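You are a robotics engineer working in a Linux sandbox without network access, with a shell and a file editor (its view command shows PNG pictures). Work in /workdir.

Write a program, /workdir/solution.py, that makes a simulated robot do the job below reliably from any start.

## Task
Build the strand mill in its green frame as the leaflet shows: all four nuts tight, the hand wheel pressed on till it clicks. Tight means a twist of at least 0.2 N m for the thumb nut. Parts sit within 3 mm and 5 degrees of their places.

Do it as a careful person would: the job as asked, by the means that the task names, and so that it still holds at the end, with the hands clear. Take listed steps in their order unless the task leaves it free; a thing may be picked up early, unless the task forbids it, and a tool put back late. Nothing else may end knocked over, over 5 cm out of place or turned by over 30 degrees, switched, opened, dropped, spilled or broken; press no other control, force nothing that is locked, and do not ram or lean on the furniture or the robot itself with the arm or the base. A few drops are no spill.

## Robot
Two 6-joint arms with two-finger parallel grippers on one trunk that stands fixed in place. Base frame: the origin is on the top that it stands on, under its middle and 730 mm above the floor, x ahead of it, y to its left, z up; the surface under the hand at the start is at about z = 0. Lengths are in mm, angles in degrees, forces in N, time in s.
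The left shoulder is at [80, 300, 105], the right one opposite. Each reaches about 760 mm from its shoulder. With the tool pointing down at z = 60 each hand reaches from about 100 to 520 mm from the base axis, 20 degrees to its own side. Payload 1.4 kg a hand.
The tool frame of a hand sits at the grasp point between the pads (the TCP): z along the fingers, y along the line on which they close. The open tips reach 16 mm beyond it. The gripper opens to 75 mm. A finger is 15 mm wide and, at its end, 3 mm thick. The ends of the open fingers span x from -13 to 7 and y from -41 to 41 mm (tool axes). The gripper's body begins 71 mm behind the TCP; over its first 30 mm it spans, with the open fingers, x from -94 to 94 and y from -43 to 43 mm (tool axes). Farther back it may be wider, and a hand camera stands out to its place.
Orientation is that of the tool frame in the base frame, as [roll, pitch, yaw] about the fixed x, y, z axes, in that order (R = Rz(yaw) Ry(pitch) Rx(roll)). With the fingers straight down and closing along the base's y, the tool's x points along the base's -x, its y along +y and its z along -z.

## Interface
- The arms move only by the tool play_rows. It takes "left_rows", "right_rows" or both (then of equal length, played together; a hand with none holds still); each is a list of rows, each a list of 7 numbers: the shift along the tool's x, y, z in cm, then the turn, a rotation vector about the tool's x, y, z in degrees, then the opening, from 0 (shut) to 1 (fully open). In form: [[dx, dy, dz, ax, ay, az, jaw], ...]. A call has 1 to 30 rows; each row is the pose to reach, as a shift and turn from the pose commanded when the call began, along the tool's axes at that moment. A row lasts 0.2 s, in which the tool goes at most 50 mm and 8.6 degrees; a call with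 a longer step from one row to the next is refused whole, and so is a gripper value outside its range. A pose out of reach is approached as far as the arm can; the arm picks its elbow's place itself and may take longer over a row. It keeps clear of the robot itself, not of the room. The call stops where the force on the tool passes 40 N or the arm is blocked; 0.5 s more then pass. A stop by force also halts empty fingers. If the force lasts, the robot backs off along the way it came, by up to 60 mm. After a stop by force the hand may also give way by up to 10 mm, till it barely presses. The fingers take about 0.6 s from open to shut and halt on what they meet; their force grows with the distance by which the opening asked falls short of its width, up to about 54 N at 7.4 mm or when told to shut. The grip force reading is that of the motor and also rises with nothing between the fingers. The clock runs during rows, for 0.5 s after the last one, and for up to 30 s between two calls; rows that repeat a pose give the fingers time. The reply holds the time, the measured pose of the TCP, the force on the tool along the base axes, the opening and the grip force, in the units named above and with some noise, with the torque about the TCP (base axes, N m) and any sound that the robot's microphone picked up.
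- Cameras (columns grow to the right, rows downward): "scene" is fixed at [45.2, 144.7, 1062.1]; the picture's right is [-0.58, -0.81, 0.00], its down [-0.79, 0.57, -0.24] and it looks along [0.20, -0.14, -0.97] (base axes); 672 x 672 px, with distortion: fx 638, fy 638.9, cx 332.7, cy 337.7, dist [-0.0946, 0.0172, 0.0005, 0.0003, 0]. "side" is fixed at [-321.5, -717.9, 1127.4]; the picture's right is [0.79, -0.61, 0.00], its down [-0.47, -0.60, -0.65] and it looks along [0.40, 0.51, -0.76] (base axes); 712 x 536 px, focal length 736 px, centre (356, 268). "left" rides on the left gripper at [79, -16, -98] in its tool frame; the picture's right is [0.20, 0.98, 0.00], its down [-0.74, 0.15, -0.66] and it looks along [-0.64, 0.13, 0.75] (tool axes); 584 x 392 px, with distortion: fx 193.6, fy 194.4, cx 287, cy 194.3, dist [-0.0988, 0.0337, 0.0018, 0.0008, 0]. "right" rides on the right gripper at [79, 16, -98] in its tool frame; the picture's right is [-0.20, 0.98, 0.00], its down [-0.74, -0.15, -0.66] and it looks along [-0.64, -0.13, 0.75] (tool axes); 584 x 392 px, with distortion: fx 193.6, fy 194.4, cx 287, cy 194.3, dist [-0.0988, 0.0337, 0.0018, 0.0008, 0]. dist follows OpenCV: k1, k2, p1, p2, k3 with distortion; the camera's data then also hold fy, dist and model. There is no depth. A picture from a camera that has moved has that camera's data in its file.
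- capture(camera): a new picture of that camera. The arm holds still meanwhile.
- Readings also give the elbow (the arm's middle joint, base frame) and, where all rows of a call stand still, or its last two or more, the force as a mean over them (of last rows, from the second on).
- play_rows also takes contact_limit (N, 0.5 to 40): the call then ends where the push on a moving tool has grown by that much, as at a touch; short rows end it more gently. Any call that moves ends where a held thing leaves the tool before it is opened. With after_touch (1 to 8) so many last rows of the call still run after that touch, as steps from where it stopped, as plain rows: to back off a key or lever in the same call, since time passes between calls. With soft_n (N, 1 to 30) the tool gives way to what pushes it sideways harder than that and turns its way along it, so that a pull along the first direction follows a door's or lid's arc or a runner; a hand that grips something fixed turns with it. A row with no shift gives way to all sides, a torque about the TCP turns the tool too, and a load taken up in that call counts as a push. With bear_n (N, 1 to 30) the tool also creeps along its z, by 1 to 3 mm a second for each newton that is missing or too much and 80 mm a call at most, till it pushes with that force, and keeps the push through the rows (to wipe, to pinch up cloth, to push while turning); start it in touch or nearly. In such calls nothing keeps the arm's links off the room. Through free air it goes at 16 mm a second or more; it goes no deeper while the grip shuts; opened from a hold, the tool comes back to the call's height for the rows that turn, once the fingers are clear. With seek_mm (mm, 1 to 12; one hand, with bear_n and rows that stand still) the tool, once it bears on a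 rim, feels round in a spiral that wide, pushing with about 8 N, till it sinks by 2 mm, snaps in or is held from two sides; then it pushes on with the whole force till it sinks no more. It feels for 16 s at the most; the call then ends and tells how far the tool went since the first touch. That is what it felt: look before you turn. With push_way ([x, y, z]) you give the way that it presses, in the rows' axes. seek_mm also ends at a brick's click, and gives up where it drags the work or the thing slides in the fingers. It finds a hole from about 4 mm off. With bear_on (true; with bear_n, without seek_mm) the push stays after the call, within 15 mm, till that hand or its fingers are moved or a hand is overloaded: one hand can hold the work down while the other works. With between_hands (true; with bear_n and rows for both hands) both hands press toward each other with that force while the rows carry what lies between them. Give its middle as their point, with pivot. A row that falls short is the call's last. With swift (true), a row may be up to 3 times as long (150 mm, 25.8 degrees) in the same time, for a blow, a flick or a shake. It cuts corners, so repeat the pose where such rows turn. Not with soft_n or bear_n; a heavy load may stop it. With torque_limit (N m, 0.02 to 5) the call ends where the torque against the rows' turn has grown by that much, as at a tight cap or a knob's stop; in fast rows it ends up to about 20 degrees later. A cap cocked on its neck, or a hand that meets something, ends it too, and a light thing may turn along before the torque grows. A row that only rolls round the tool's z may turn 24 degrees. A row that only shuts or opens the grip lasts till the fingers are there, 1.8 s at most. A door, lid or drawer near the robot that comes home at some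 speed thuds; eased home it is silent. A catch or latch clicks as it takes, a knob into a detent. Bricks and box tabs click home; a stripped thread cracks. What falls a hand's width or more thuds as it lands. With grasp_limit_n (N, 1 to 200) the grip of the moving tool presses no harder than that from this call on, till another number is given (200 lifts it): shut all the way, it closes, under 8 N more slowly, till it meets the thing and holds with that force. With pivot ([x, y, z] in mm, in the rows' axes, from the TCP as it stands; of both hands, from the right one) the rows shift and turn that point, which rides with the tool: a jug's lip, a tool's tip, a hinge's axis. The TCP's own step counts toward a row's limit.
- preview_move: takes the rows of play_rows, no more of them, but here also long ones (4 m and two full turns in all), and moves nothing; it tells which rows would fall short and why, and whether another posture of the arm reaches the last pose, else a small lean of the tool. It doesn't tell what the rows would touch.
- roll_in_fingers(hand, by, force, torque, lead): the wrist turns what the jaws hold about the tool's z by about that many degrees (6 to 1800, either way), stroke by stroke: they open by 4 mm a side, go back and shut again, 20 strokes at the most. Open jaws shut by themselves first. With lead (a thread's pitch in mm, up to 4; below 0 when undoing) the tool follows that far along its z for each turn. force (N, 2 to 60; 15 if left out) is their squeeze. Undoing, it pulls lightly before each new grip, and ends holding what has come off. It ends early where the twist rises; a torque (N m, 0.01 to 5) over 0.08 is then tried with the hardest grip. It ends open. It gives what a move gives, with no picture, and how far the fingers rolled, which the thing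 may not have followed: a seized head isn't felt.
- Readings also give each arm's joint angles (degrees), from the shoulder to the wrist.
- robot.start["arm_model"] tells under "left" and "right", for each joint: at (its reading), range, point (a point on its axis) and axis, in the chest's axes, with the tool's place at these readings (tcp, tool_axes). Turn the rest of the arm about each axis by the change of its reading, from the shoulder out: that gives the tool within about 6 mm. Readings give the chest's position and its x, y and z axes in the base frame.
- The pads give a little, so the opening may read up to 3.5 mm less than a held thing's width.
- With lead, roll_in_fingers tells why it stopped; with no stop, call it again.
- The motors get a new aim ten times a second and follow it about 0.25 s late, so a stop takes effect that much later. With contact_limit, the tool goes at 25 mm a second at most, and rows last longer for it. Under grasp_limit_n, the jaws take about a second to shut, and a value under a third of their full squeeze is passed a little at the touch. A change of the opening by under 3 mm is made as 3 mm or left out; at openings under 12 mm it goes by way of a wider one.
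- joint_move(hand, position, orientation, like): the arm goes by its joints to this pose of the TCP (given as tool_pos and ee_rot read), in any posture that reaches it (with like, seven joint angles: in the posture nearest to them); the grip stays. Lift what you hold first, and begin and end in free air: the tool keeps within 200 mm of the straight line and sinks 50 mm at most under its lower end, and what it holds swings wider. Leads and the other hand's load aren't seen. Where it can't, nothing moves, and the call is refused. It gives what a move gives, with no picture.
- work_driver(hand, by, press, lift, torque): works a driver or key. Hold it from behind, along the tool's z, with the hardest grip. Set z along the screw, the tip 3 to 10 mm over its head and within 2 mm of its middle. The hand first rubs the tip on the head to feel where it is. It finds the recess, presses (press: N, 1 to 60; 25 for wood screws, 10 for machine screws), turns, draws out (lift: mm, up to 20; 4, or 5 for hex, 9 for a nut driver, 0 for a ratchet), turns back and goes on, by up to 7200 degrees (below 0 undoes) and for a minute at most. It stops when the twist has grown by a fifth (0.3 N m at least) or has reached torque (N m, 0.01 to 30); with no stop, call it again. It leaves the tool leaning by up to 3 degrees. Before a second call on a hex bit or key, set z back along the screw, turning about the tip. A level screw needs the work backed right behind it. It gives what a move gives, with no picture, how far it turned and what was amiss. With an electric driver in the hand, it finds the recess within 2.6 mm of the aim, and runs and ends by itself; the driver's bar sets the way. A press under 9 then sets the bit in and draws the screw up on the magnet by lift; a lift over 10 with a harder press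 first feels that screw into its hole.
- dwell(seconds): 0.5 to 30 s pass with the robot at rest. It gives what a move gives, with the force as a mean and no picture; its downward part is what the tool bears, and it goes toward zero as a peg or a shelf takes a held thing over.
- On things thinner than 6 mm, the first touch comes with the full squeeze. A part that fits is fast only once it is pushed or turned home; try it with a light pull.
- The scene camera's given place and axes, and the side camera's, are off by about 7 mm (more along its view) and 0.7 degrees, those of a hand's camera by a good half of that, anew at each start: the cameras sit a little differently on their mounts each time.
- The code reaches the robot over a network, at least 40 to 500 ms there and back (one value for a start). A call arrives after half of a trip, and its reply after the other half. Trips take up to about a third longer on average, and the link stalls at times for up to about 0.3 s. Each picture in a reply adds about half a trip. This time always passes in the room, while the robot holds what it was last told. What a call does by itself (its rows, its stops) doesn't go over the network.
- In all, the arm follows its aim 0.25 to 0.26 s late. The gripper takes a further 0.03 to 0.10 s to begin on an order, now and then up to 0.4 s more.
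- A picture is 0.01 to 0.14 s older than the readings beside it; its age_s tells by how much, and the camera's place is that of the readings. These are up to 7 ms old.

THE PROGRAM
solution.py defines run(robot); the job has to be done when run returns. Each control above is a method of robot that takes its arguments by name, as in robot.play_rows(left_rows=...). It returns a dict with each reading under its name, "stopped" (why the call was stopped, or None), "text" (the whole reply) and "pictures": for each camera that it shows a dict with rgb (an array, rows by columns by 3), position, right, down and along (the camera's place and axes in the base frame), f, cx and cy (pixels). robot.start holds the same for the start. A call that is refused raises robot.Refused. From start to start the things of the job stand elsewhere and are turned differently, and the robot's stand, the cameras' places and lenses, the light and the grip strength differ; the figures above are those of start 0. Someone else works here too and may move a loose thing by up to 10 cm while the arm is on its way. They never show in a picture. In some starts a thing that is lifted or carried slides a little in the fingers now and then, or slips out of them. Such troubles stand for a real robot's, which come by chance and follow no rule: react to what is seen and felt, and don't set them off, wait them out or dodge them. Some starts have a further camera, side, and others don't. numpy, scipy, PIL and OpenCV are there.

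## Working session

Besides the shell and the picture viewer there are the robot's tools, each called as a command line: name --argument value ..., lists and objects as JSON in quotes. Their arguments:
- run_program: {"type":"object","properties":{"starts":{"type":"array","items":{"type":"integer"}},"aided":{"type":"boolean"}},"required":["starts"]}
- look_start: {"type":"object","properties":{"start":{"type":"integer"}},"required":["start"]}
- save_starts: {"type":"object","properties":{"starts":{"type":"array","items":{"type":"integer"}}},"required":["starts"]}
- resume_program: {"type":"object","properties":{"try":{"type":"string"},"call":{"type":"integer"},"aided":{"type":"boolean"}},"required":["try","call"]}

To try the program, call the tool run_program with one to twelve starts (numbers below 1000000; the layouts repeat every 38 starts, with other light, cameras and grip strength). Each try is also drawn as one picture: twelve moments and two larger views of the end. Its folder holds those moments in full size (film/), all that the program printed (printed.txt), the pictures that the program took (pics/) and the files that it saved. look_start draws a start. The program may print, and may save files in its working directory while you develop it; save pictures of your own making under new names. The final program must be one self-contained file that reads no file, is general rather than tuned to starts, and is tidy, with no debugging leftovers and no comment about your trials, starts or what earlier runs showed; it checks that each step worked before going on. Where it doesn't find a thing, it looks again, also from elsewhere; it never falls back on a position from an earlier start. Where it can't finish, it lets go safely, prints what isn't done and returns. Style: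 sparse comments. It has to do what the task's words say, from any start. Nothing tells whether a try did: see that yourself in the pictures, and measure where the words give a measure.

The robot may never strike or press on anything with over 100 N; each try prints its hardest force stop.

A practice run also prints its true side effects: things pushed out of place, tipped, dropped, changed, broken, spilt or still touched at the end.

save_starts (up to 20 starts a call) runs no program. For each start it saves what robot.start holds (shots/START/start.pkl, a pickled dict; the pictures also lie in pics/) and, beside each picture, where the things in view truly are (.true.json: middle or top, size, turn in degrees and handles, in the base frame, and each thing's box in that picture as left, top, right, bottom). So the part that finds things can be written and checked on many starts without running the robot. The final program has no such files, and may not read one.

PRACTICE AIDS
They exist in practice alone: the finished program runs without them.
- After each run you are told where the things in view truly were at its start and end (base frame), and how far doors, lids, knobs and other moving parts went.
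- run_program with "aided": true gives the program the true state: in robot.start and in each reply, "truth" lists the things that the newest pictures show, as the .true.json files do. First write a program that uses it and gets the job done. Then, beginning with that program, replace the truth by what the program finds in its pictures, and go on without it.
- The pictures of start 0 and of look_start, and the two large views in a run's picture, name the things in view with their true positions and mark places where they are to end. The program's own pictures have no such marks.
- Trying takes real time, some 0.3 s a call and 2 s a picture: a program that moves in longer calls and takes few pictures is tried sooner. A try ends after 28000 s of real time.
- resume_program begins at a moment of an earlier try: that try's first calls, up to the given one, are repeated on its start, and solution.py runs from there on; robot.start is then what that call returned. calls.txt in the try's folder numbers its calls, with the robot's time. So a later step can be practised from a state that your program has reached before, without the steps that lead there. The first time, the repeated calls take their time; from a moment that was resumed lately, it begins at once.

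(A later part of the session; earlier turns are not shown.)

```bash
cd /workdir/dev; cat arm.py; sed -n 1,200p bench.py
```

```text
# ---------------------------------------------------------------- one arm

class Trouble(Exception):
    """A step did not go as it should."""


class Barred(Trouble):
    """The robot would not take the arm all the way."""


class Arm:
    """Moves an arm in the mill's axes, and learns from its pictures how the hand differs from its readings."""

    # Doubt in: the foot, the hand on its flange, what is left over nearby; per joint offset, sag, gain and play.
    DOUBT = np.array([(16, 16, 6, 0.8, 0.8, 1.5), (1.5, 1.5, 1.5, 0.4, 0.4, 0.7), (0.5, 0.5, 0.5, 0.15, 0.15, 0.15),
                      (1, 2, 2, 2, 2, 2), (0, 0.25, 0.3, 0.4, 1.5, 0), (0.2, 1, 0.4, 0.4, 1, 0.2),
                      (0.04, 0.02, 0.02, 0.02, 0.04, 0.02)], float).ravel()
    USUAL = np.array([0, 10, 0, -30, 0, 0.0])

    def __init__(self, robot, name):
        self.robot, self.name, self.side = robot, name, 1 if name == "left" else -1
        x, y, _ = np.add(robot.start["arm_model"][name]["point"][0], robot.start["chest position"])
        self.base = self.origin = flat(x, y)
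        self.x, self.P = np.zeros(42), np.diag(self.DOUBT ** 2)
        self.x[[36, 40]] = -0.07
        self.q, self.play, self.trim = None, np.zeros(6), np.zeros(6)
        self.part = self.grip = self.width = self.refuge = self.trying = None
        self.sounds, self.snags = [], []
        self.parked = np.array([62.0 * self.side, -5, -25, -19, 0, 0])
        self.note(robot.start)
        self.aim, self.jaw, self.adrift = self.read, self.gap, False
        shot = Shot(robot.start["pictures"][name])
        self.lens = self.listed_lens = inv(self.read) @ shot.T
        self.find_fingers(shot)

    def find_fingers(self, shot):
        T = inv(self.lens)
        scene = [(placed(FINGERS[-1][:3], pose(-EY * self.gap / 2)) + placed(FINGERS[1][:3], pose(EY * self.gap / 2)), T),
                 ([box((-94, 4), pm(60), (-101, -60), "finger")], T)]
        fit = Fit(shot, scene, 0, adjoint(self.listed_lens) @ spread(4, 0.4), (16, 10, 6, 4, 3, 2, 2), inv(self.listed_lens))
        print(self.name, 'fingers %.2f' % fit.score, inv(fit.T)[:3, 3] - self.listed_lens[:3, 3])  #D
        if fit.score > 0.3:
            self.lens = inv(fit.T)

    def note(self, reply):
        self.reply, self.gap = reply, reply[self.name + "_finger_gap"]
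        self.force = np.array(reply.get(self.name + "_mean force", reply[self.name + "_ft_force"]), float)
        self.sounds += [reply["heard"]] if reply.get("heard") else []
        self.torque = np.array(reply[self.name + "_wrist_torque"], float)
        turned = Rotation.from_euler("xyz", reply[self.name + "_ee_rot"], degrees=True).as_matrix()
        self.moved_to(pose(reply[self.name + "_tool_pos"], turned))

    def moved_to(self, read):
        q = joints(inv(self.base) @ read)
        if self.q is not None:
            step = q - self.q
            self.play = np.clip(self.play + np.sign(step) * np.maximum(np.abs(step) - 0.06, 0) / 0.08, -1, 1)
            keep = np.ones(42)
            keep[12:18] = np.exp(-norm(step) / 25)
            self.x *= keep
            self.P = self.P * np.outer(keep, keep) + np.diag((1 - keep ** 2) * self.DOUBT ** 2)
        self.read, self.q = read, q

    def bend(self, q, x):
        """What to add to read joint angles."""
        offset, sag, gain, play = np.moveaxis(x[..., 18:].reshape(*x.shape[:-1], 4, 6), -2, 0)
        torque = gravity(q, self.part.kind.mass if self.part else 0) - (0, 8, 5.5, 0.3, 0, 0)
        return offset + sag * torque + gain * np.radians(q - self.USUAL) + play * self.play

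    def tool_for(self, x):
        return self.origin @ twist(x[..., :6]) @ chain(self.q + self.bend(self.q, x))[..., 6, :, :] @ twist(
            x[..., 6:12] + x[..., 12:18])

    @property
    def tool(self):
        return self.tool_for(self.x)

    @property
    def foot(self):
        return self.origin @ twist(self.x[:6])

    def solve(self, tools, rough=False):
        """The readings at which the hand would truly be in these poses."""
        true = joints(inv(self.foot) @ tools @ inv(twist(self.x[6:12] + self.x[12:18])))
        if rough:
            return true - self.x[18:24] - self.x[30:36] * np.radians(true - self.USUAL)
        return true - self.bend(true - self.bend(true, self.x), self.x)

    def body(self, parked=False):
        links = self.foot @ chain(self.parked if parked else joints(inv(self.foot) @ self.tool))
        return [(LIMBS[k], links[k]) for k in range(5)] + hand_scene(links[6], self.gap) + [(WRIST, links[6])]

    def run(self, qs, jaws=None, **options):
        """Plays one row for each set of joint angles."""
        jaws = np.full(len(qs), self.jaw) if jaws is None else jaws
        poses = self.base @ chain(qs)[:, 6]
        for k in range(0, len(poses), 30):
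            steps = untwist(inv(self.aim) @ poses[k:k + 30]) * (0.1, 0.1, 0.1, 1, 1, 1)
            rows = np.c_[steps, np.clip(np.array(jaws[k:k + 30]) / 75, 0, 1)]
            try:
                self.note(self.robot.play_rows(**{self.name + "_rows": rows.tolist()}, **options))
            except self.robot.Refused as refusal:
                raise Trouble(f"the {self.name} arm refused a move: {refusal}") from refusal
            self.aim, self.jaw = poses[k:k + 30][-1], jaws[k:k + 30][-1]
            stopped = self.reply["stopped"]
            if stopped:
                self.aim, self.trim, self.adrift = self.read, np.zeros(6), True
                if "torque_limit" in options and "torque" in stopped:
                    return True
                raise Trouble(f"the {self.name} arm {stopped}")
            if np.abs(steps).max() > 0.01 and any("out of reach" in key for key in self.reply):
                self.aim_here()
                raise Barred(f"the {self.name} arm fell short")
            if self.part and self.jaw == 0 and not self.holds():
                raise Trouble(f"the {self.part.kind.name} slipped out")
        return False

    def aim_here(self):
        """Makes the pose where the hand is the commanded one; after a stop that is known only roughly."""
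        self.aim, self.trim, self.adrift = self.read, np.zeros(6), True
        turn = Rotation.from_matrix(self.aim[:3, :3]).as_euler("xyz", degrees=True)
        with contextlib.suppress(self.robot.Refused):
            self.note(self.robot.joint_move(hand=self.name, position=self.aim[:3, 3].tolist(), orientation=turn.tolist(),
                                            like=self.reply[self.name + "_joint angles"]))
            self.adrift = False

    def follow(self, qs, pace=42, **options):
        """Goes along a line of joint angles at so many mm a row, and more gently near its ends."""
        qs = np.vstack([joints(inv(self.base) @ self.aim), np.clip(qs, LOWEST - (0, 20, 10, 0, 0, 0) + 0.3, HIGHEST - 0.3)])
        qs = np.vstack([qs[0]] + [np.linspace(a, b, int(np.abs(b - a).max()) + 2)[1:] for a, b in zip(qs, qs[1:])])
        tools = chain(qs)[:, 6]
        steps = untwist(inv(tools[:-1]) @ tools[1:])
        length, angle = norm(steps[:, :3], axis=1), norm(steps[:, 3:], axis=1)
        gone = np.cumsum(length + angle)
        speed = np.minimum(pace, 6 + 0.7 * np.minimum(gone, gone[-1] - gone))
        clock = np.r_[0, np.cumsum(np.maximum(length / speed, angle / np.minimum(8, speed / 2)) + 1e-6)]
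        ticks = np.linspace(0, clock[-1], int(clock[-1]) + 2)[1:]
        rows = np.column_stack([np.interp(ticks, clock, column) for column in qs.T])
        return self.run(np.vstack([rows, rows[-1]]), **options)

    def slide(self, goal, pace=20, **options):
        """Moves the hand straight to a pose."""
        start = self.tool
        step = untwist(inv(start) @ goal)
        shares = np.linspace(0, 1, int(norm(step) / 8) + 2)[1:, None]
        return self.follow(self.solve(start @ twist(step * shares)) + self.trim, pace, **options)

    def reach(self, goal, within=1.0, tries=4, pace=20):
        """Slides to a pose and makes up for what the joints lack; gives what is left."""
        for k in range(tries):
            try:
                self.slide(goal, pace)
            except Barred:
                say('barred', self.robot.n, untwist(inv(goal) @ self.tool))  #D
                return untwist(inv(goal) @ self.tool)
            miss = untwist(inv(goal) @ self.tool)
            if max(norm(miss[:3]), norm(miss[3:]) * 0.7) < within or k == tries - 1:
                return miss
            self.trim = np.clip(self.trim + 0.7 / (1 + k / 2) * (self.solve(goal) - self.q), -3, 3)

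    def set_jaw(self, gap, rows=2, **options):
        return self.run(np.tile(joints(inv(self.base) @ self.aim), (rows, 1)), np.full(rows, float(gap)), **options)

    def own_room(self, q, gap):
        """How far the hand stays from where the robot bars it: round each foot and round its own upper arm."""
        links, span = chain(q), 2 * abs(self.base[1, 3])
        points = np.array([(0, 1, 7), (0, -1, 7), (78, -20 * self.side, -136), (-29, 0, -67)])
        points = carry(links[..., 6, :, :], points + np.multiply.outer(gap, np.outer((0.5, -0.5, 0, 0), EY)))
        upper = carry(inv(links[..., 1, :, :]), points)
        points[..., 1] = (points[..., 1] + span / 2) % span - span / 2
        rods = ((upper, EZ * 9, EZ * 264, 11), (points, EZ * 0, EZ * 116, 0), (points, (0, -85, 23), (0, 85, 23), 18))
        return np.min([norm(p - np.clip(p, lo, hi), axis=-1) + thin - (71, 71, 82, 129) for p, lo, hi, thin in rods], (0, -1))

    def qualms(self, tools):
        """A cost for poses near those that have given trouble."""
        return sum(12 * (norm(tools[..., :3, 3] - snag[:3, 3], axis=-1) < 25)
                   * ramp((tools[..., :3, :3] * snag[:3, :3]).sum((-1, -2)), 2.7, 3) for snag in self.snags)

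    def is_parked(self):
        return np.abs(self.q - self.parked).max() < 10

    def holds(self):
        return self.gap > min(self.width - 4.5, self.width / 2)

    def back_out(self):
        """Draws the hand back, the way it went in, to where it last was free."""
        if self.refuge:
            point, way = self.refuge
            depth = (self.tool[:3, 3] - point) @ way
            if depth > 2:
                self.slide(shifted(self.tool, -way * depth), 10)

    def look(self):
        shot = Shot(self.robot.capture(camera=self.name)["pictures"][self.name])
        self.moved_to(shot.T @ inv(self.listed_lens))
        shot.T = self.tool @ self.lens
        return shot

    def in_view(self, held=True):
        """What of the hand, and in it, the camera sees."""
        T = inv(self.lens)
        return hand_scene(T, self.gap) + ([(self.part.kind.solids, T @ self.grip)] if self.part and held else [])

    def sight(self, shot, solids, T, others, reaches, free=np.zeros((6, 1)), start=None, least=0.3):
        """Fits a thing, free to have the given twists, and learns from it; the fit gets the thing's pose."""
        def seen(x, at):
            return inv(self.tool_for(x) @ self.lens) @ at

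        expected = seen(self.x, T)
        H = untwist(inv(expected) @ seen(self.x + 0.01 * np.eye(42), T)).T / 0.01
        noise = spread(0.25, 0.08) ** 2
        S = H @ self.P @ H.T + free @ free.T + noise
        fit = Fit(shot, [(solids, expected if start is None else start)] + list(others), 0,
                  np.linalg.cholesky(S), reaches, expected)
        fit.place = shot.T @ fit.T
        fit.good = fit.score > (least / 2.5 if fit.agree > 0.6 else least) and fit.count > 12 and fit.surprise < 9
        if fit.good:
            pull, x = np.zeros(6), self.x
            for _ in range(3):
                fit.place = T @ twist(free @ free.T @ pull)
                pull += np.linalg.solve(S, untwist(inv(seen(x, fit.place)) @ fit.T) - noise @ pull)
                x = self.x + self.P @ H.T @ pull
            info = fit.info * min(1, 80 / fit.count)
            gain = self.P @ H.T
            self.x, self.P = x, self.P - gain @ info @ inv(np.eye(6) + S @ info) @ gain.T
            self.P = (self.P + self.P.T) / 2
            shot.T = self.tool @ self.lens
        return fit

# ---------------------------------------------------------------- what is where

KIT = {BRASS: 4, SPACER: 2, NUT: 4, WHEEL: 1, STEEL: 1, RED: 1, BAR: 2, GUIDE: 1}


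class Part:
    """A part is astray while it may lie in any way, and askew while it lies on something other than the table."""

    def __init__(self, kind, T, holder=None, astray=False, askew=False):
        self.kind, self.T, self.holder, self.astray, self.askew = kind, T, holder, astray, askew
        self.state, self.sure, self.shifts = "loose", False, 0
        self.seen_by, self.ribs = set(), 0.0


def lean(heading_, forward):
    return rot(EZ * heading_) @ rot(-EY * forward) @ DOWN


def posture_cost(q):
    room = leeway(q)
    return np.where(room > 3.5, (np.maximum(14 - room, 0) / 4) ** 2, np.inf)


class Bench:
    """The arms, what stands on the table, and ways round it."""

    def __init__(self, robot):
        self.robot = robot
        self.arms = [Arm(robot, name) for name in ("left", "right")]
        self.parts, self.holders, self.shots, self.fallen, self.mirages = [], {}, [], set(), []
        self.leaflet = self.overhead = self.lost_at = self.still = None
        self.empty = []
        self.margin, self.squeeze = 25.0, 0.0
        self.random = np.random.default_rng(0)

    def robot_items(self, but=None, parked=False):
        centre = np.mean([arm.foot @ inv(arm.base) for arm in self.arms], 0)
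        items = [(MAST, flat(*centre[:2, 3], 0, heading(centre)))]
        items += [(FOOT, flat(*arm.foot[:2, 3], 0, heading(arm.foot))) for arm in self.arms]
        return items + [item for arm in self.arms if arm is not but for item in arm.body(parked)]

    def things(self, but=()):
        items = [(holder.solids, T) for holder, T in self.holders.items()]
        return items + [(p.kind.solids, p.T) for p in self.parts if p.state != "held" and p not in but]

    def room(self, arm, but=(), now=False):
        """What an arm has to keep clear of: now, or with the other arm parked."""
        items = [(FRAME, np.eye(4), self.margin)] + [(solids, np.eye(4), self.margin) for solids in BEYOND]
        loose = [p for p in self.parts if p.state == "loose" and not p.holder and p not in but]
        items += [(solids, T, self.margin) for solids, T in self.things([*but, *loose])]
        items += [(p.kind.solids, p.T, self.margin - self.squeeze) for p in loose]
        items += [(solids, T, self.margin + (3.0 if solids is FOOT else 8.0 if solids is MAST else 45.0))
                  for solids, T in self.robot_items(arm, parked=not now)]
        unseen = ([box((90, 300), pm(330), (0, 270))], np.eye(4), 0.0)
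        items.append(unseen if self.leaflet is None else (LEAFLET, self.leaflet, 8.0 + self.margin - 2 * self.squeeze))
        return Room(items, 2.5 * self.margin, 1 - self.squeeze / 9)

    def around(self, shot, but=(), frame=True):
        """The things that may hide others in a shot."""
        view = inv(shot.T)
        return [(solids, view @ T) for solids, T in [(FRAME, np.eye(4))] * frame + self.things(but)]

    def hide(self, shot, arm=None):
        view = inv(shot.T)
        shot.hidden |= silhouette(shot, [(solids, view @ T) for solids, T in self.robot_items(arm)], 3)
        if arm:
            body = [box((-94, 8), pm(75), (-130, -55), "finger")]
            shot.hidden |= silhouette(shot, arm.in_view() + [(body, inv(arm.lens))], 2)
        return shot

    def in_reach(self, p):
        near = min(norm(p[:2] - arm.foot[:2, 3]) for arm in self.arms)
        at = carry(self.arms[0].base @ inv(self.arms[0].foot), p)
        return near < 680 and at[0] > -20 and norm(p[:2]) < 600 and p[0] < 330

    # ------------------------------------------------------------ getting about

    def travel(self, arm, goal, jaw=None, way=-EZ):
        """Takes the hand round everything to a pose, from which it will go in along a way; a load is carried low."""
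        if arm.adrift:
            arm.aim_here()
        jaw = arm.jaw if jaw is None else jaw
        gap, held = max(arm.gap, jaw), arm.part and (arm.part.kind.solids, arm.grip)
        room, foot = self.room(arm, now=True), arm.foot
        ends = np.array([arm.tool, goal])
        slack = room.clearance(arm, ends, gap, held, fine=False)
        nodes = list(joints(inv(foot) @ ends))
        for T, q in zip(ends, nodes[:2]):
            nodes += [joints(inv(foot) @ shifted(T, EZ * dz)) for dz in (20, 45, 80, 125, 175)]
            nodes += [joints(inv(foot) @ T @ pose(-EZ * dz)) for dz in (30, 70)]
            nodes += [q - (0, back, 0, 0, 0, 0) for back in (10, 20, 35)]
            nodes += [(q[0], -25, 0, -15, 0, roll) for roll in (0, q[5])]

        def line(a, b):
            return np.linspace(a, b, int(np.abs((b - a) * (2, 2, 1.5, 1, 1, 0.6)).max() / 3.5) + 2)

        def free(a, b, wide):
            tools = foot @ chain(line(a, b))[:, 6]
            away = np.array([norm(untwist(inv(T) @ tools), axis=1) for T in ends])
            need = np.minimum(wide, (slack[:, None] - 1.5 + 0.14 * away).min(0))
            return (room.clearance(arm, tools, gap, held, False, need) >= need).all()

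        for wide in (16, 16, 10, 6):
            nodes = nodes[:2] + [np.array(q, float) for q in nodes[2:] if leeway(np.array(q)) > 6]
            high = np.maximum(chain(np.array(nodes))[:, 6, 2, 3] - 220, 0) * (0.4 if held else 0)
            cost = norm((np.array(nodes)[:, None] - np.array(nodes)) * (1.5, 1.5, 1.2, 0.8, 0.8, 0.6), axis=2)
            cost += 4 + high + high[:, None]
            known = set()
            while True:
                before = dijkstra(cost, indices=1, return_predecessors=True)[1]
                if before[0] < 0:
                    break
                path = [0]
                while path[-1] != 1:
                    path.append(before[path[-1]])
                for a, b in zip(path, path[1:]):
                    if (a, b) not in known and not free(nodes[a], nodes[b], wide):
                        cost[a, b] = cost[b, a] = 0
                        break
                    known.add((a, b))
                else:
                    qs = np.vstack([line(nodes[a], nodes[b])[1:] for a, b in zip(path, path[1:])])
                    arm.jaw, arm.refuge = jaw, None
                    arm.trim *= bool(arm.part)
                    arm.follow(arm.solve(foot @ chain(qs)[:, 6]) + arm.trim)
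                    arm.refuge = goal[:3, 3], way
                    return
            nodes += list(np.array(nodes)[self.random.integers(2, size=24)]
                          + self.random.normal((0, -15, 0, 0, 0, 0), (12, 15, 15, 15, 15, 25), (24, 6)))
        raise Trouble(f"no free way for the {arm.name} arm")

    def folded(self, arm, swings):
        """A folded posture, swung outward by one of these angles and drawn back till it has room."""
        room = self.room(arm)
        for back, swing in itertools.product(range(0, 31, 10), swings):
            q = np.array([swing * arm.side, -5 - back, -25 + back / 2, -19, 0, 0])
            if room.clearance(arm, arm.foot @ chain(q)[6], 75, None, False)[0] > 16:
                return q
        return arm.parked

    def park(self, arm):
        if not arm.is_parked():
            self.travel(arm, arm.foot @ chain(arm.parked)[6])

    def use(self, arm):
        for other in self.arms:
            if other is not arm:
                self.park(other)

    def viewpoints(self, arm, point, distance, screens):
        """Poses, best first, from which the hand's camera sees a point well."""
        bearing = np.degrees(np.arctan2(*(point - arm.foot[:3, 3])[1::-1]))
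        ray = unit(np.array([-0.36, 0.1 * arm.side, 1]))
        tools, costs = [], []
        for swing, forward, share in itertools.product(range(-100, 101, 20), range(-10, 51, 10), (0.85, 1, 1.25, 1.6, 2.1)):
            R = lean(bearing + swing, forward)
            tools.append(pose(point - R @ (arm.lens[:3, 3] + ray * distance * share), R))
            costs.append((swing / 50) ** 2 + ((forward - 10) / 16) ** 2 + (np.log(share) / 0.2) ** 2)
        tools = np.array(tools)
        qs = arm.solve(tools, rough=True)
        costs = np.array(costs) + posture_cost(qs)
        ways = unit(carry(tools, arm.lens[:3, 3][None])[:, 0] - point)
        for solids, T in screens:
            lines = carry(inv(T), point + ways[:, None] * np.arange(25, 200, 4)[:, None])
            costs += 12 * ramp(hull(solids).distance(lines, 12), 12, 0)
        room = self.room(arm)
        costs += 10 * ramp(arm.own_room(qs, 75), 35, 15) + arm.qualms(tools)
        while np.isfinite(costs).any():
            k = costs.argmin()
            costs[k] = np.inf
            if room.clearance(arm, tools[k], 75, None, False, 14)[0] >= 14:
                costs += 30 * ramp(ways @ ways[k], 0.85, 0.95)
                yield tools[k]

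    def views(self, arm, point, distance, count=1, screened=True):
        """Pictures of a point from so many different sides."""
        screens = [(FRAME, np.eye(4))] + [(p.kind.solids, p.T) for p in self.parts if p.state == "placed"]
        for T in itertools.islice(self.viewpoints(arm, point, distance, screens if screened else ()), count):
            self.use(arm)
            try:
                self.travel(arm, T, 75)
            except Trouble:
                say('no view', traceback.format_exc()[-90:], self.robot.n)  #D
                arm.snags.append(T)
                continue
            yield self.hide(arm.look(), arm)

    def nearest_arm(self, point):
        return min(self.arms, key=lambda arm: abs(norm(point[:2] - arm.foot[:2, 3]) - 230))

    # ------------------------------------------------------------ looking round

    def sight_frame(self, arm, shot):
        """Sets the arm's calibration by the frame, if a shot shows enough of it."""
        others = arm.in_view() + self.around(shot, frame=False)
        before = arm.tool  #D
        fit = arm.sight(shot, FRAME, np.eye(4), others, (5, 3, 2, 2), least=0.4) if self.margin < 10 else None
        if fit is None or not fit.good:
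            start = cover(shot, FRAME, inv(shot.T), 45 if self.margin > 10 else 15)[2]
```

```bash
cd /workdir/dev; sed -n 201,400p bench.py; cat plan.py
```

```text
            fit = arm.sight(shot, FRAME, np.eye(4), others, (20, 14, 9, 6, 4, 3, 2, 2), start=start, least=0.4)
        print('  frame %s %.2f n%.0f s%.1f' % (arm.name, fit.score, fit.count, fit.surprise), fit.good, self.robot.n, untwist(inv(before) @ arm.tool))  #D
        NOTE('frame', shot, fit)  #D
        return fit.good

    def from_above(self, swing=None):
        """A picture of the scene camera, with the arms parked, or folded at another swing."""
        for arm in self.arms:
            q = arm.parked if swing is None else self.folded(arm, [swing])
            if np.abs(arm.q - q).max() > 10:
                self.travel(arm, arm.foot @ chain(q)[6])
        shot = Shot(self.robot.capture(camera="scene")["pictures"]["scene"])
        shot.T = self.overhead.T
        return self.hide(shot)

    def find_mill(self, reply):
        """Takes the mill's axes from the frame, if the scene camera shows it."""
        shot, base = Shot(reply["pictures"]["scene"]), self.arms[0].origin @ inv(self.arms[0].base)
        shot.T = base @ shot.T
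        points = blobs(self.hide(shot), "green", 30, 12, 90, lambda p: norm((p - carry(base, EX * 325))[:2]) < 450)
        fit = best_fit(shot, FRAME, np.eye(4), points[:6], range(-90, 91, 10), 50, loose=3)
        if fit and fit.score > 0.35:
            for arm in self.arms:
                arm.origin = inv(fit.place) @ arm.origin
            shot.T, self.overhead = inv(fit.T), shot

    def clear_view(self):
        """Finds the mill, and parks the arms where they have room and hide little."""
        self.find_mill(self.robot.start)
        for arm in self.arms:
            back = min(range(0, 60, 5), key=lambda d: abs(chain(arm.q - (0, d, 0, 0, 0, 0))[6, 2, 3] - 340))
            arm.follow([arm.q - (0, back, 0, 0, 0, 0)])
        for swing in (0, 20, -20):
            if self.overhead is None:
                for arm in self.arms:
                    arm.follow([(swing * arm.side, *arm.q[1:])])
                self.find_mill(self.robot.capture(camera="scene"))
        if self.overhead is None:
            raise Trouble("the green frame is not to be seen")
        for arm in self.arms:
            arm.parked = self.folded(arm, (62, 80, 100))
        self.use(None)
        self.find_mill(self.robot.capture(camera="scene"))

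    def spot_leaflet(self):
        T, merit = find_leaflet(self.shots)
        print('leaflet', T[:2, 3], heading(T), merit)  #D
        if merit > 0.55:
            self.leaflet = T

    def hunches(self):
        """Where a part that has dropped may have come to sit."""
        homes = [(kind, T @ home) for holder, T in self.holders.items() for kind, home in holder.parts]
        homes += [(seat.kind, seat.out(seat.T, seat.stop)) for seat in self.empty]
        return [(kind, T) for kind, T in homes if all(p.state == "held" or p.astray or norm(p.T[:3, 3] - T[:3, 3]) > 9 for p in self.parts)]

    def make_out(self, shot, kind, point, reach, astray, but=()):
        kinds = [other for other in KIT if other.paint == kind.paint != "steel" or other is kind]
        return identify(shot, kinds, point, reach, [(FRAME, np.eye(4))] + self.things(but), astray, self.hunches() if astray else [])

    def odds_at(self, point):
        return 1.0 if self.lost_at is None else 1 / (1 + (norm(point - self.lost_at) / 250) ** 2)

    def spot_things(self, shot):
        """Adds the holders and loose parts in a shot that are not known yet."""
        view, hidden = inv(shot.T), shot.hidden

        def plain(p):
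            far = norm(shot.T[:3, 3] - p)
            return self.in_reach(p) and shot.T[2, 3] - p[2] > 0.42 * far and far < 2.4 * shot.focal[0]

        def unknown(p):
            taken = [q.T[:3, 3] for q in self.parts if q.state == "loose" and not q.holder]
            return plain(p) and all(norm((p - q)[:2]) > 24 for q in taken) and all(norm((p - q)[:2]) > 15 for q in self.mirages)

        def new(p):
            uv = self.overhead.project(p)
            still = self.lost_at is not None and self.still is not None and self.overhead.shows(uv) and self.still[int(uv[1]), int(uv[0])]
            return unknown(p) and not still

        def cover_up(paints):
            scene = [([s for s in solids if s.paint in paints], T) for solids, T in self.around(shot)]
            shot.hidden = hidden | silhouette(shot, scene + [(LEAFLET, view @ T) for T in [self.leaflet] if T is not None], 2)

        for holder in HOLDERS:
            if holder not in self.holders:
                cover_up(PAINTS)
                fit = find_holder(shot, holder, plain)
                if fit and fit.score > 0.3 and fit.share > 0.3:
                    self.holders[holder] = fit.place
                    self.parts += [Part(kind, fit.place @ T, holder) for kind, T in holder.parts]
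                    print('holder', holder.paint, fit.place[:2, 3], heading(fit.place), '%.2f %.2f' % (fit.score, fit.share))  #D
        for kind in KIT:
            astray = kind in self.fallen and kind in self.missing()
            if astray or kind is BRASS or kind in self.missing() and kind in (SPACER, NUT, WHEEL):
                z, least, most, alike = PATCHES[kind.paint]
                cover_up((kind.paint, *alike) if astray else PAINTS)
                allowed = new if astray else unknown
                points = busy_spots(shot, z, allowed) if kind.paint == "steel" else blobs(shot, kind.paint, z, least, most, allowed)
                homes = [T[:3, 3] for other, T in self.hunches() if astray and other is kind and shot.shows(shot.project(T[:3, 3]), 15)]
                shot.hidden = hidden if astray else shot.hidden
                fits = [fit for p in points + homes for fit in self.make_out(shot, kind, p, 25, astray)[:1]]
                for fit in sorted(fits, key=lambda f: -f.merit * self.odds_at(f.place[:3, 3])):
                    print('  spot', fit.kind.name, fit.place[:3, 3], 'm%.0f s%.2f h%.2f' % (fit.merit, fit.score, fit.share), self.robot.n)  #D
                    at = fit.place[:3, 3]
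                    possible = allowed(at) or unknown(at) and any(norm(at - home) < 10 for home in homes)
                    if possible and plausible(fit, astray) and (fit.kind in self.missing() or kind.paint != "steel"):
                        self.parts.append(Part(fit.kind, fit.place, None, astray, fit.askew))
                        (say if astray else print)('part', fit.kind.name, fit.place[:3, 3], round(heading(fit.place)), '%.1f %.2f %.2f' % (fit.place[2, 2], fit.score, fit.share), self.robot.n)  #D
        shot.hidden = hidden

    def in_plain_view(self, shot, part):
        points = carry(inv(shot.T) @ part.T, part.kind.corners[::max(1, len(part.kind.corners) // 12)] * 0.8)
        uv = shot.pixels(points)
        if points[:, 2].min() < 30 or norm(points[0]) > 2 * shot.focal[0] or not shot.shows(uv, 10).all():
            return False
        screens = self.around(shot, [part]) + [(LEAFLET, inv(shot.T) @ self.leaflet)] * (self.leaflet is not None)
        column, row = uv.astype(int).T
        return ((cast(screens, unit(points))[0] > norm(points, axis=1)) & ~shot.hidden[row, column]).mean() > 0.85

    def forget(self, part):
        self.parts.remove(part)
        if part.sure or part.holder:
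            self.fallen.add(part.kind)
            self.lost_at, self.still = part.T[:3, 3] * (1, 1, 0) + EZ * 15, None
        (say if part.sure else print)('forget', part.kind.name, part.T[:3, 3], self.robot.n)  #D

    def review(self, shot):
        """Brings the loose parts that a shot shows up to date; one is gone where only the bare table shows."""
        for part in list(self.parts):
            if part.state == "loose" and not part.holder and self.in_plain_view(shot, part):
                colours = shot.rgb[silhouette(shot, [(part.kind.solids, inv(shot.T) @ part.T)], 2) & ~shot.hidden]
                low, high = np.percentile(colours, (10, 90), axis=0)
                print('  review', part.kind.name, part.T[:3, 3], '%.2f' % (low / high).min())  #D
                if (low / high).min() > 0.75 and low.min() > 0.5:
                    self.forget(part)
                elif not (part.astray or part.askew or part.seen_by) and part.kind.paint != "steel":
                    rest = pose(EZ * part.T[2, 3], part.T[:3, :3])
                    _, share, T = next(guesses(shot, part.kind.solids, rest, part.T[:3, 3], [0], 14))
                    part.T = T if share > 0.2 else part.T
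        self.spot_things(shot)

    def missing(self):
        return [h for h in HOLDERS if h not in self.holders] + [
            kind for kind, count in KIT.items() if sum(p.kind is kind for p in self.parts) < count]

    def glances(self):
        """Pictures from above, and of where a part was lost."""
        shot = self.from_above()
        self.still = unchanged(shot, self.overhead)
        yield shot
        if self.lost_at is not None:
            yield from self.views(self.nearest_arm(self.lost_at), self.lost_at, 200, 2)
        yield from map(self.from_above, (100, 20))

    def search(self, kind):
        """Glances round for all that is missing, and goes over the table from near by while a holder or one of a kind is."""
        for shot in self.glances():
            self.review(shot)
            if not self.missing():
                return
        spots = [np.array([x, y, 15.0]) for y in range(-480, 481, 160) for x in (-300, -110, 80)]
        for spot in sorted(filter(self.in_reach, spots), key=lambda p: -self.odds_at(p)):
            if not {kind, *HOLDERS} & {*self.missing()}:
                return
            for shot in self.views(self.nearest_arm(spot), spot, 260):
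                self.review(shot)

    def survey(self):
        self.clear_view()
        self.shots = [self.overhead]
        self.spot_leaflet()
        self.spot_things(self.overhead)
        for margin, distance, count in ((25.0, 300, 1), (6.0, 250, 3)):
            self.margin = margin
            for arm in self.arms:
                for shot in self.views(arm, EZ * 60, distance, count, screened=False):
                    if self.sight_frame(arm, shot) and count > 1:
                        self.shots.append(shot)
        self.margin = 0.0
        self.spot_leaflet()
        for shot in self.shots:
            if self.missing():
                self.spot_things(shot)

# ---------------------------------------------------------------- choosing how to take a part

LIFT = 32.0
SKEWS = twist(np.array([(0, 0, 0, a, b, c) for a, b in ((0, 0), (11, 0), (-11, 0), (0, 11), (0, -11)) for c in (0, 15, -15)], float))
RAKES = np.array([pose(R=rot(EY * ahead) @ rot(EX * aside) @ rot(EZ * spin) @ DOWN)
                  for ahead in range(-45, 46, 15) for aside in range(-30, 31, 15) for spin in (0, 180)])
TILTS = np.array([[pose(R=rot(way * angle)) for way in (EX, -EX, EY, -EY)] for angle in range(0, 61, 6)])


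class Seat:
    """Where a part belongs. Distances count back against the way in: where the part meets the seat's mouth, where it
    is clear of the frame, from where it may slide in alone, and where it stops till it is turned or pressed."""

    def __init__(self, name, kind, T, mouth, clear, fall=0.0, stop=0.0, way=-EZ):
        self.name, self.kind, self.T, self.way = name, kind, T, way
        self.mouth, self.clear, self.fall, self.stop = mouth, clear, fall, stop
        self.part, self.done = None, False

    def out(self, T, distance):
        return shifted(T, -self.way * distance)


def seats():
    """The leaflet's steps in order, each a list of places to fill."""
    towers = (("left", TOWER_Y), ("right", -TOWER_Y))
    return [
        [Seat(f"lower {n} brass block", BRASS, pose((0, y, 58.3)), 83, 99, 24) for n, y in towers],
        [Seat("steel roller", STEEL, pose((0, 0, 71)), 15, 86, 6)],
        [Seat(f"{n} spacer block", SPACER, pose((0, y, 86.8)), 57, 73, 12) for n, y in towers],
        [Seat("red roller", RED, pose((0, 0, 102)), 15, 56, 3)],
        [Seat(f"upper {n} brass block", BRASS, pose((0, y, 115.3), rot(OVER)), 26, 42, 9) for n, y in towers],
        [Seat(f"{n} clamp bar", BAR, pose((0, y, 132.3)), 19, 33, 6) for n, y in towers],
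        [Seat(f"{m} {n} thumb nut", NUT, pose((x, y, 144.3)), 11, 27, stop=5.7)
         for m, x in (("back", STUD_X), ("front", -STUD_X)) for n, y in towers],
        [Seat("hand wheel", WHEEL, pose((0, SHAFT_END - 9.5, 71), rot((90, 0, 0))), 15, 31, stop=2, way=EY)],
        [Seat("strand guide", GUIDE, pose((POCKET_X, 0, 57)), 16, 31, 6)]]


def tightness(room):
    return np.where(room > 1.2, np.maximum(8 - room, 0) ** 2 / 7, np.inf)


def opening(width, play=16):
    return np.minimum(75.0, width + play)


def skewed(T):
    """Poses that the fingers may take a part to be in, as it will give way to them."""
    return pose(T[:3, 3]) @ SKEWS @ pose(R=T[:3, :3])


def tipped(kind, place, rest):
    """Poses on the table from which a part falls into a rest."""
    poses = place @ TILTS @ rest
    poses[..., 2, 3] -= carry(poses, kind.corners)[..., 2].min(-1)
    heights = poses[..., 2, :] @ (*kind.solids[0].points.mean(0), 1)
    rising = np.minimum.accumulate(np.diff(heights, axis=0)) > 0
    return np.vstack([poses[0, :1]] + [poses[k][rising[k + 1]] for k in (3, 8)])


def rakes(part, bearing, gap):
    """Poses of the hand, fingertips just over the table, from which it pushes a part that way, and their overhang."""
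    place = flat(*part.T[:2, 3], 0, bearing)
    corners = carry(inv(place) @ part.T, part.kind.corners)
    tips = carry(RAKES, np.vstack([hull(FINGERS[side]).wires[True] + EY * side * gap / 2 for side in (-1, 1)]))
    top = corners[:, 2].max()
    heights = tips[..., 2] - tips[..., 2].min(1, keepdims=True) + np.clip(0.3 * top, 2.5, 8)
    high, low = (np.where(heights < z, tips[..., 0], -np.inf).max(1) for z in (top + 2, 4 + 0.3 * top))
    tools = RAKES.copy()
    tools[:, :3, 3] = np.c_[corners[:, 0].min() - 6 - high, (TIP - PAD) * -RAKES[:, 1, 2], (heights - tips[..., 2])[:, 0]]
    return place @ tools, high - low


class Ends:
    """The grasps of a part at one end of a move: costs by posture at once, and by room as they are asked for.
    Where the part may have several poses, the others cost so much for each degree from the first."""

    def __init__(self, arm, room, kind, poses, seat=None, held=False, among=True, price=1.0):
        self.arm, self.room, self.kind, self.seat = arm, room, kind, seat
        self.grasps, self.widths, self.extra = (inv(arm.grip)[None], [arm.width], 0) if held else (
            kind.grasps, kind.widths, kind.costs)
        poses = np.reshape(poses, (-1, 4, 4))
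        self.T, self.same, self.poses = poses[0], np.tile(kind.same, (len(poses), 1, 1)), product(poses, kind.same)
        self.tools = self.poses[:, None] @ self.grasps
        self.costs = np.full(self.tools.shape[:2], np.inf)
        self.checked, self.falls = np.zeros(self.costs.shape, bool), np.zeros(self.costs.shape)
        usable = (self.tools[..., 2, 2] < -0.2) & among
        if usable.any():
            self.costs[usable] = self.posture_costs(self.tools[usable], (usable * self.widths)[usable])
            self.costs += np.repeat(price * norm(rotvec(inv(poses[0]) @ poses), axis=1), len(kind.same))[:, None]

    def posture_costs(self, tools, widths):
        arm, seat = self.arm, self.seat
        costs = (np.degrees(np.arccos(np.minimum(-tools[:, 2, 2], 1))) / 28) ** 2
        if seat and seat.kind is WHEEL:
            wrist = levers(arm.solve(tools, rough=True), seat.way @ arm.foot[:3, :3])[:, 3:]
            costs = costs / 4 + (norm(wrist, axis=1) / 0.06) ** 2
        cramp = arm.own_room(arm.solve(tools, rough=True), opening(widths, self.room.play))
        costs += 8 * ramp(tools[:, 2, 0], 0.1, 0.7) + np.where(cramp > 1, 20 * ramp(cramp, 25, 1), np.inf) + arm.qualms(tools)
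        way, marks = (seat.way, (0, seat.mouth + 4, seat.clear)) if seat else (-EZ, (0, LIFT))
        return costs + np.max([posture_cost(arm.solve(shifted(tools, -way * d), rough=True)) for d in marks], 0)

    def check(self, k, g):
        T, width, seat = self.tools[k, g], self.widths[g], self.seat
        self.checked[k, g] = True
        if not seat:
            tools = np.array([shifted(T, EZ * z) for z in (1.5, 15, LIFT)])
            gap = opening(width, 0.75 * self.room.play)
            self.costs[k, g] += tightness(self.room.clearance(self.arm, tools, gap, enough=1.2).min())
            self.costs[k, g] += 20 * ramp(self.room.distance(SIGHT_LINE, tools).min(), 4, -1)
            return
        heights = np.r_[np.arange(0, seat.fall + 1, 3), np.linspace(seat.fall, seat.clear, 5)[1:]]
        tools = np.array([seat.out(T, d) for d in heights])
        enough = np.where(heights >= seat.fall, 1.2, -np.inf)
        rooms = np.minimum.accumulate(self.room.clearance(self.arm, tools, width + 6, enough=enough)[::-1])[::-1]
        costs = (tightness(rooms) + heights / 3)[heights <= seat.fall]
        self.costs[k, g] += costs.min()
        self.falls[k, g] = heights[costs.argmin()]


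class Move:
    """The cheapest grasp that suits both ends. grasp is the hand's pose in the part, T the part's at the far end,
    and rest the part's once it is let go."""

    def __init__(self, part=None, pick=None, put=None, budget=np.inf):
        self.cost, self.part = np.inf, part
        ends = [end for end in (put, pick) if end]
        while ends:
            total = sum(end.costs.min(0) for end in ends) + put.extra
            g = total.argmin()
            if not total[g] < budget:
                break
            ways = [end.costs[:, g].argmin() for end in ends]
            unchecked = [(end, k) for end, k in zip(ends, ways) if not end.checked[k, g]]
            if unchecked:
                unchecked[0][0].check(unchecked[0][1], g)
                continue
            same = pick.same[ways[1]] if pick else np.eye(4)
            self.cost, self.arm, self.seat, self.width = total[g], put.arm, put.seat, put.widths[g]
            self.grip, self.T, self.fall = inv(same @ put.grasps[g]), put.poses[ways[0]] @ inv(same), put.falls[ways[0], g]
            self.rest = put.T @ put.same[ways[0]] @ inv(same)
            if pick:
                self.grasp, self.gap = inv(part.T) @ pick.tools[ways[1], g], opening(self.width, pick.room.play)
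            break

    def __lt__(self, other):
        return self.cost < other.cost


class Planner(Bench):
    def stations(self, part, arms, count=4):
        """Free places on the table that suit these arms."""
        spots = carry(self.arms[0].origin @ inv(self.arms[0].base), np.mgrid[130:431:25, -400:401:25, 12:13].reshape(3, -1).T)
        items = [(FRAME, np.eye(4))] + self.things([part]) + self.robot_items(parked=True)
        items += [(LEAFLET, self.leaflet)] * (self.leaflet is not None)
        free = np.min([hull(solids).distance(carry(inv(T), spots)[:, None], 200) for solids, T in items], 0)
        free -= min(45, norm(part.kind.corners, axis=1).max())
        cost = np.where(free > 14, (np.maximum(70 - free, 0) / 25) ** 2, np.inf) + 6 * ramp(norm(spots, axis=1), 190, 110)
        cost += sum(((norm(spots[:, :2] - arm.foot[:2, 3], axis=1) - 290) / 70) ** 2 for arm in arms)
        chosen = []
        for k in np.argsort(cost)[:np.isfinite(cost).sum()]:
            if len(chosen) < count and all(norm(spots[k] - p) > 60 for p in chosen):
                chosen.append(spots[k])
        return chosen

    def direct(self, parts, empty, arms):
        """The best move of one of the parts straight into one of the empty seats."""
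        best = Move()
        for part, arm in itertools.product(parts, arms):
            room = self.room(arm, [part])
            pick = None if arm.part else Ends(arm, room, part.kind, part.T)
            for seat in empty:
                best = min(best, Move(part, pick, Ends(arm, room, part.kind, seat.T, seat, not pick), best.cost))
        return best

    def relay(self, part, empty, budget=np.inf, onward=True, skew=False):
        """The best move to a place on the table from which the part can go on to a seat, or else lies a better way up."""
        kind, best = part.kind, Move()
        rooms = {arm: self.room(arm, [part]) for arm in self.arms}
        picks = {arm: None for arm in self.arms if arm.part} or {
            arm: Ends(arm, rooms[arm], kind, skewed(part.T) if skew else part.T) for arm in self.arms}
        puts = {arm: [Ends(arm, rooms[arm], kind, seat.T, seat) for seat in empty] for arm in self.arms if onward}
        pairs = itertools.product(picks, self.arms) if onward else zip(picks, picks)
        routes = [(first, second, spot) for first, second in pairs for spot in self.stations(part, {first, second})]
        wanted = empty[0].T if kind is BRASS and empty else kind.rests[0]
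        extras = [kind.turnover(rest, part.T if onward or not empty else wanted) / 4
                  + 25 * part.shifts * (kind.turnover(rest, part.T) < 25 and not onward) for rest in kind.rests]
        for extra, rest in sorted(zip(extras, kind.rests), key=lambda pair: pair[0]):
            options = []
            for (first, second, spot), yaw in itertools.product(routes, kind.yaws(rest, 30)):
                pick, poses = picks[first], tipped(kind, flat(*spot[:2], 0, yaw), rest)
                if extra + 6 > min(budget, best.cost) or rooms[first].distance(kind.solids, shifted(poses[:1], EZ * 10), False)[0] < 9:
                    continue
                taking = pick.costs.min(0) if pick else 0.0
                down = Ends(first, rooms[first], kind, poses if kind.turnover(rest, part.T) > 25 else poses[0],
                            held=not pick, among=np.isfinite(taking), price=0.25)
                bound = (taking + down.costs.min(0) + down.extra).min()
                if bound + extra < min(budget, best.cost):
                    up = Ends(second, rooms[second], kind, poses[0]) if onward else None
                    later = min((up.costs.min(0) + put.costs.min(0) + up.extra).min() for put in puts[second]) if onward else 0
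                    options.append((bound + later + extra, later + extra, pick, down, up))
            for bound, later, pick, down, up in sorted(options, key=lambda option: option[0]):
                if not bound < min(budget, best.cost) - 2:
                    break
                move = Move(part, pick, down, min(budget, best.cost) - later)
                move.cost += extra
                if onward and move.cost < np.inf:
                    move.cost += min(Move(part, up, put, min(budget, best.cost) - move.cost) for put in puts[up.arm]).cost
                best = min(best, move)
        return best

    def nudge(self, part):
        """The best push along the table that brings a hemmed-in part to where it is easy to take:
        cost, arm, the hand's first pose, the part's shift, and the opening."""
        kind, best = part.kind, (np.inf,)
        gap, rooms = min(25.0, kind.widths.min() / 2 + 2), {arm: self.room(arm, [part]) for arm in self.arms}
        for arm, bearing in itertools.product(self.arms, range(0, 360, 15)):
            room, way = rooms[arm], rot(EZ * bearing) @ EX
            if way[0] < -0.1 and carry(inv(arm.foot), part.T[:3, 3])[0] < 120:
                continue
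            tools, costs = rakes(part, bearing, gap)
            costs = costs / 3 + (tools[:, 2, 1] / 0.3) ** 2 + (tools[:, 2, 0] / 0.5) ** 2 + arm.qualms(tools)
            worst, need = np.zeros(len(tools)), min(4, room.distance(kind.solids, shifted(part.T, EZ * 5)[None])[0] - 1)
            for length, lift in [(-6, LIFT), (-6, 12)] + [(length, 0) for length in range(-6, 130, 12)]:
                left = np.flatnonzero(costs + worst + length / 8 < best[0])
                place = shifted(part.T, way * max(length, 0))
                if not len(left) or room.distance(kind.solids, shifted(place, EZ * 5)[None])[0] < need:
                    break
                at = shifted(tools[left], way * (length + 6) + EZ * lift)
                worst[left] = np.maximum(worst[left], posture_cost(arm.solve(at, rough=True)) + 2 * tightness(
                    room.clearance(arm, shifted(at, EZ), gap, fine=False)))
                cost = (costs + worst).min() + length / 8
                if length > 0 and length % 24 == 18 and cost < best[0]:
                    budget = min(25, best[0] - cost)
                    cost += min(Move(part, None, Ends(other, rooms[other], kind, place), budget) for other in self.arms).cost
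                    if cost < best[0]:
                        best = cost, arm, tools[(costs + worst).argmin()], way * length, gap
        return best

    def plan(self, parts, empty):
        """The best next move for the empty seats; a block is turned right over only where no other will do."""
        suited = [part for part in parts if part.kind is not BRASS or BRASS.turnover(part.T, empty[0].T) < 135]
        if 0 < len(suited) < len(parts):
            best = self.plan(suited, empty)
            if best.cost < np.inf:
                return best
        best = self.direct(parts, empty, [arm for arm in self.arms if arm.part] or self.arms)
        for limit, onward, skew in ((24, True, False), (70, True, True), (999, False, True)):
            for part in parts:
                if best.cost > limit:
                    move = self.relay(part, empty, best.cost - 12, onward, skew)
                    move.cost += 12
                    best = min(best, move)
        return best
```

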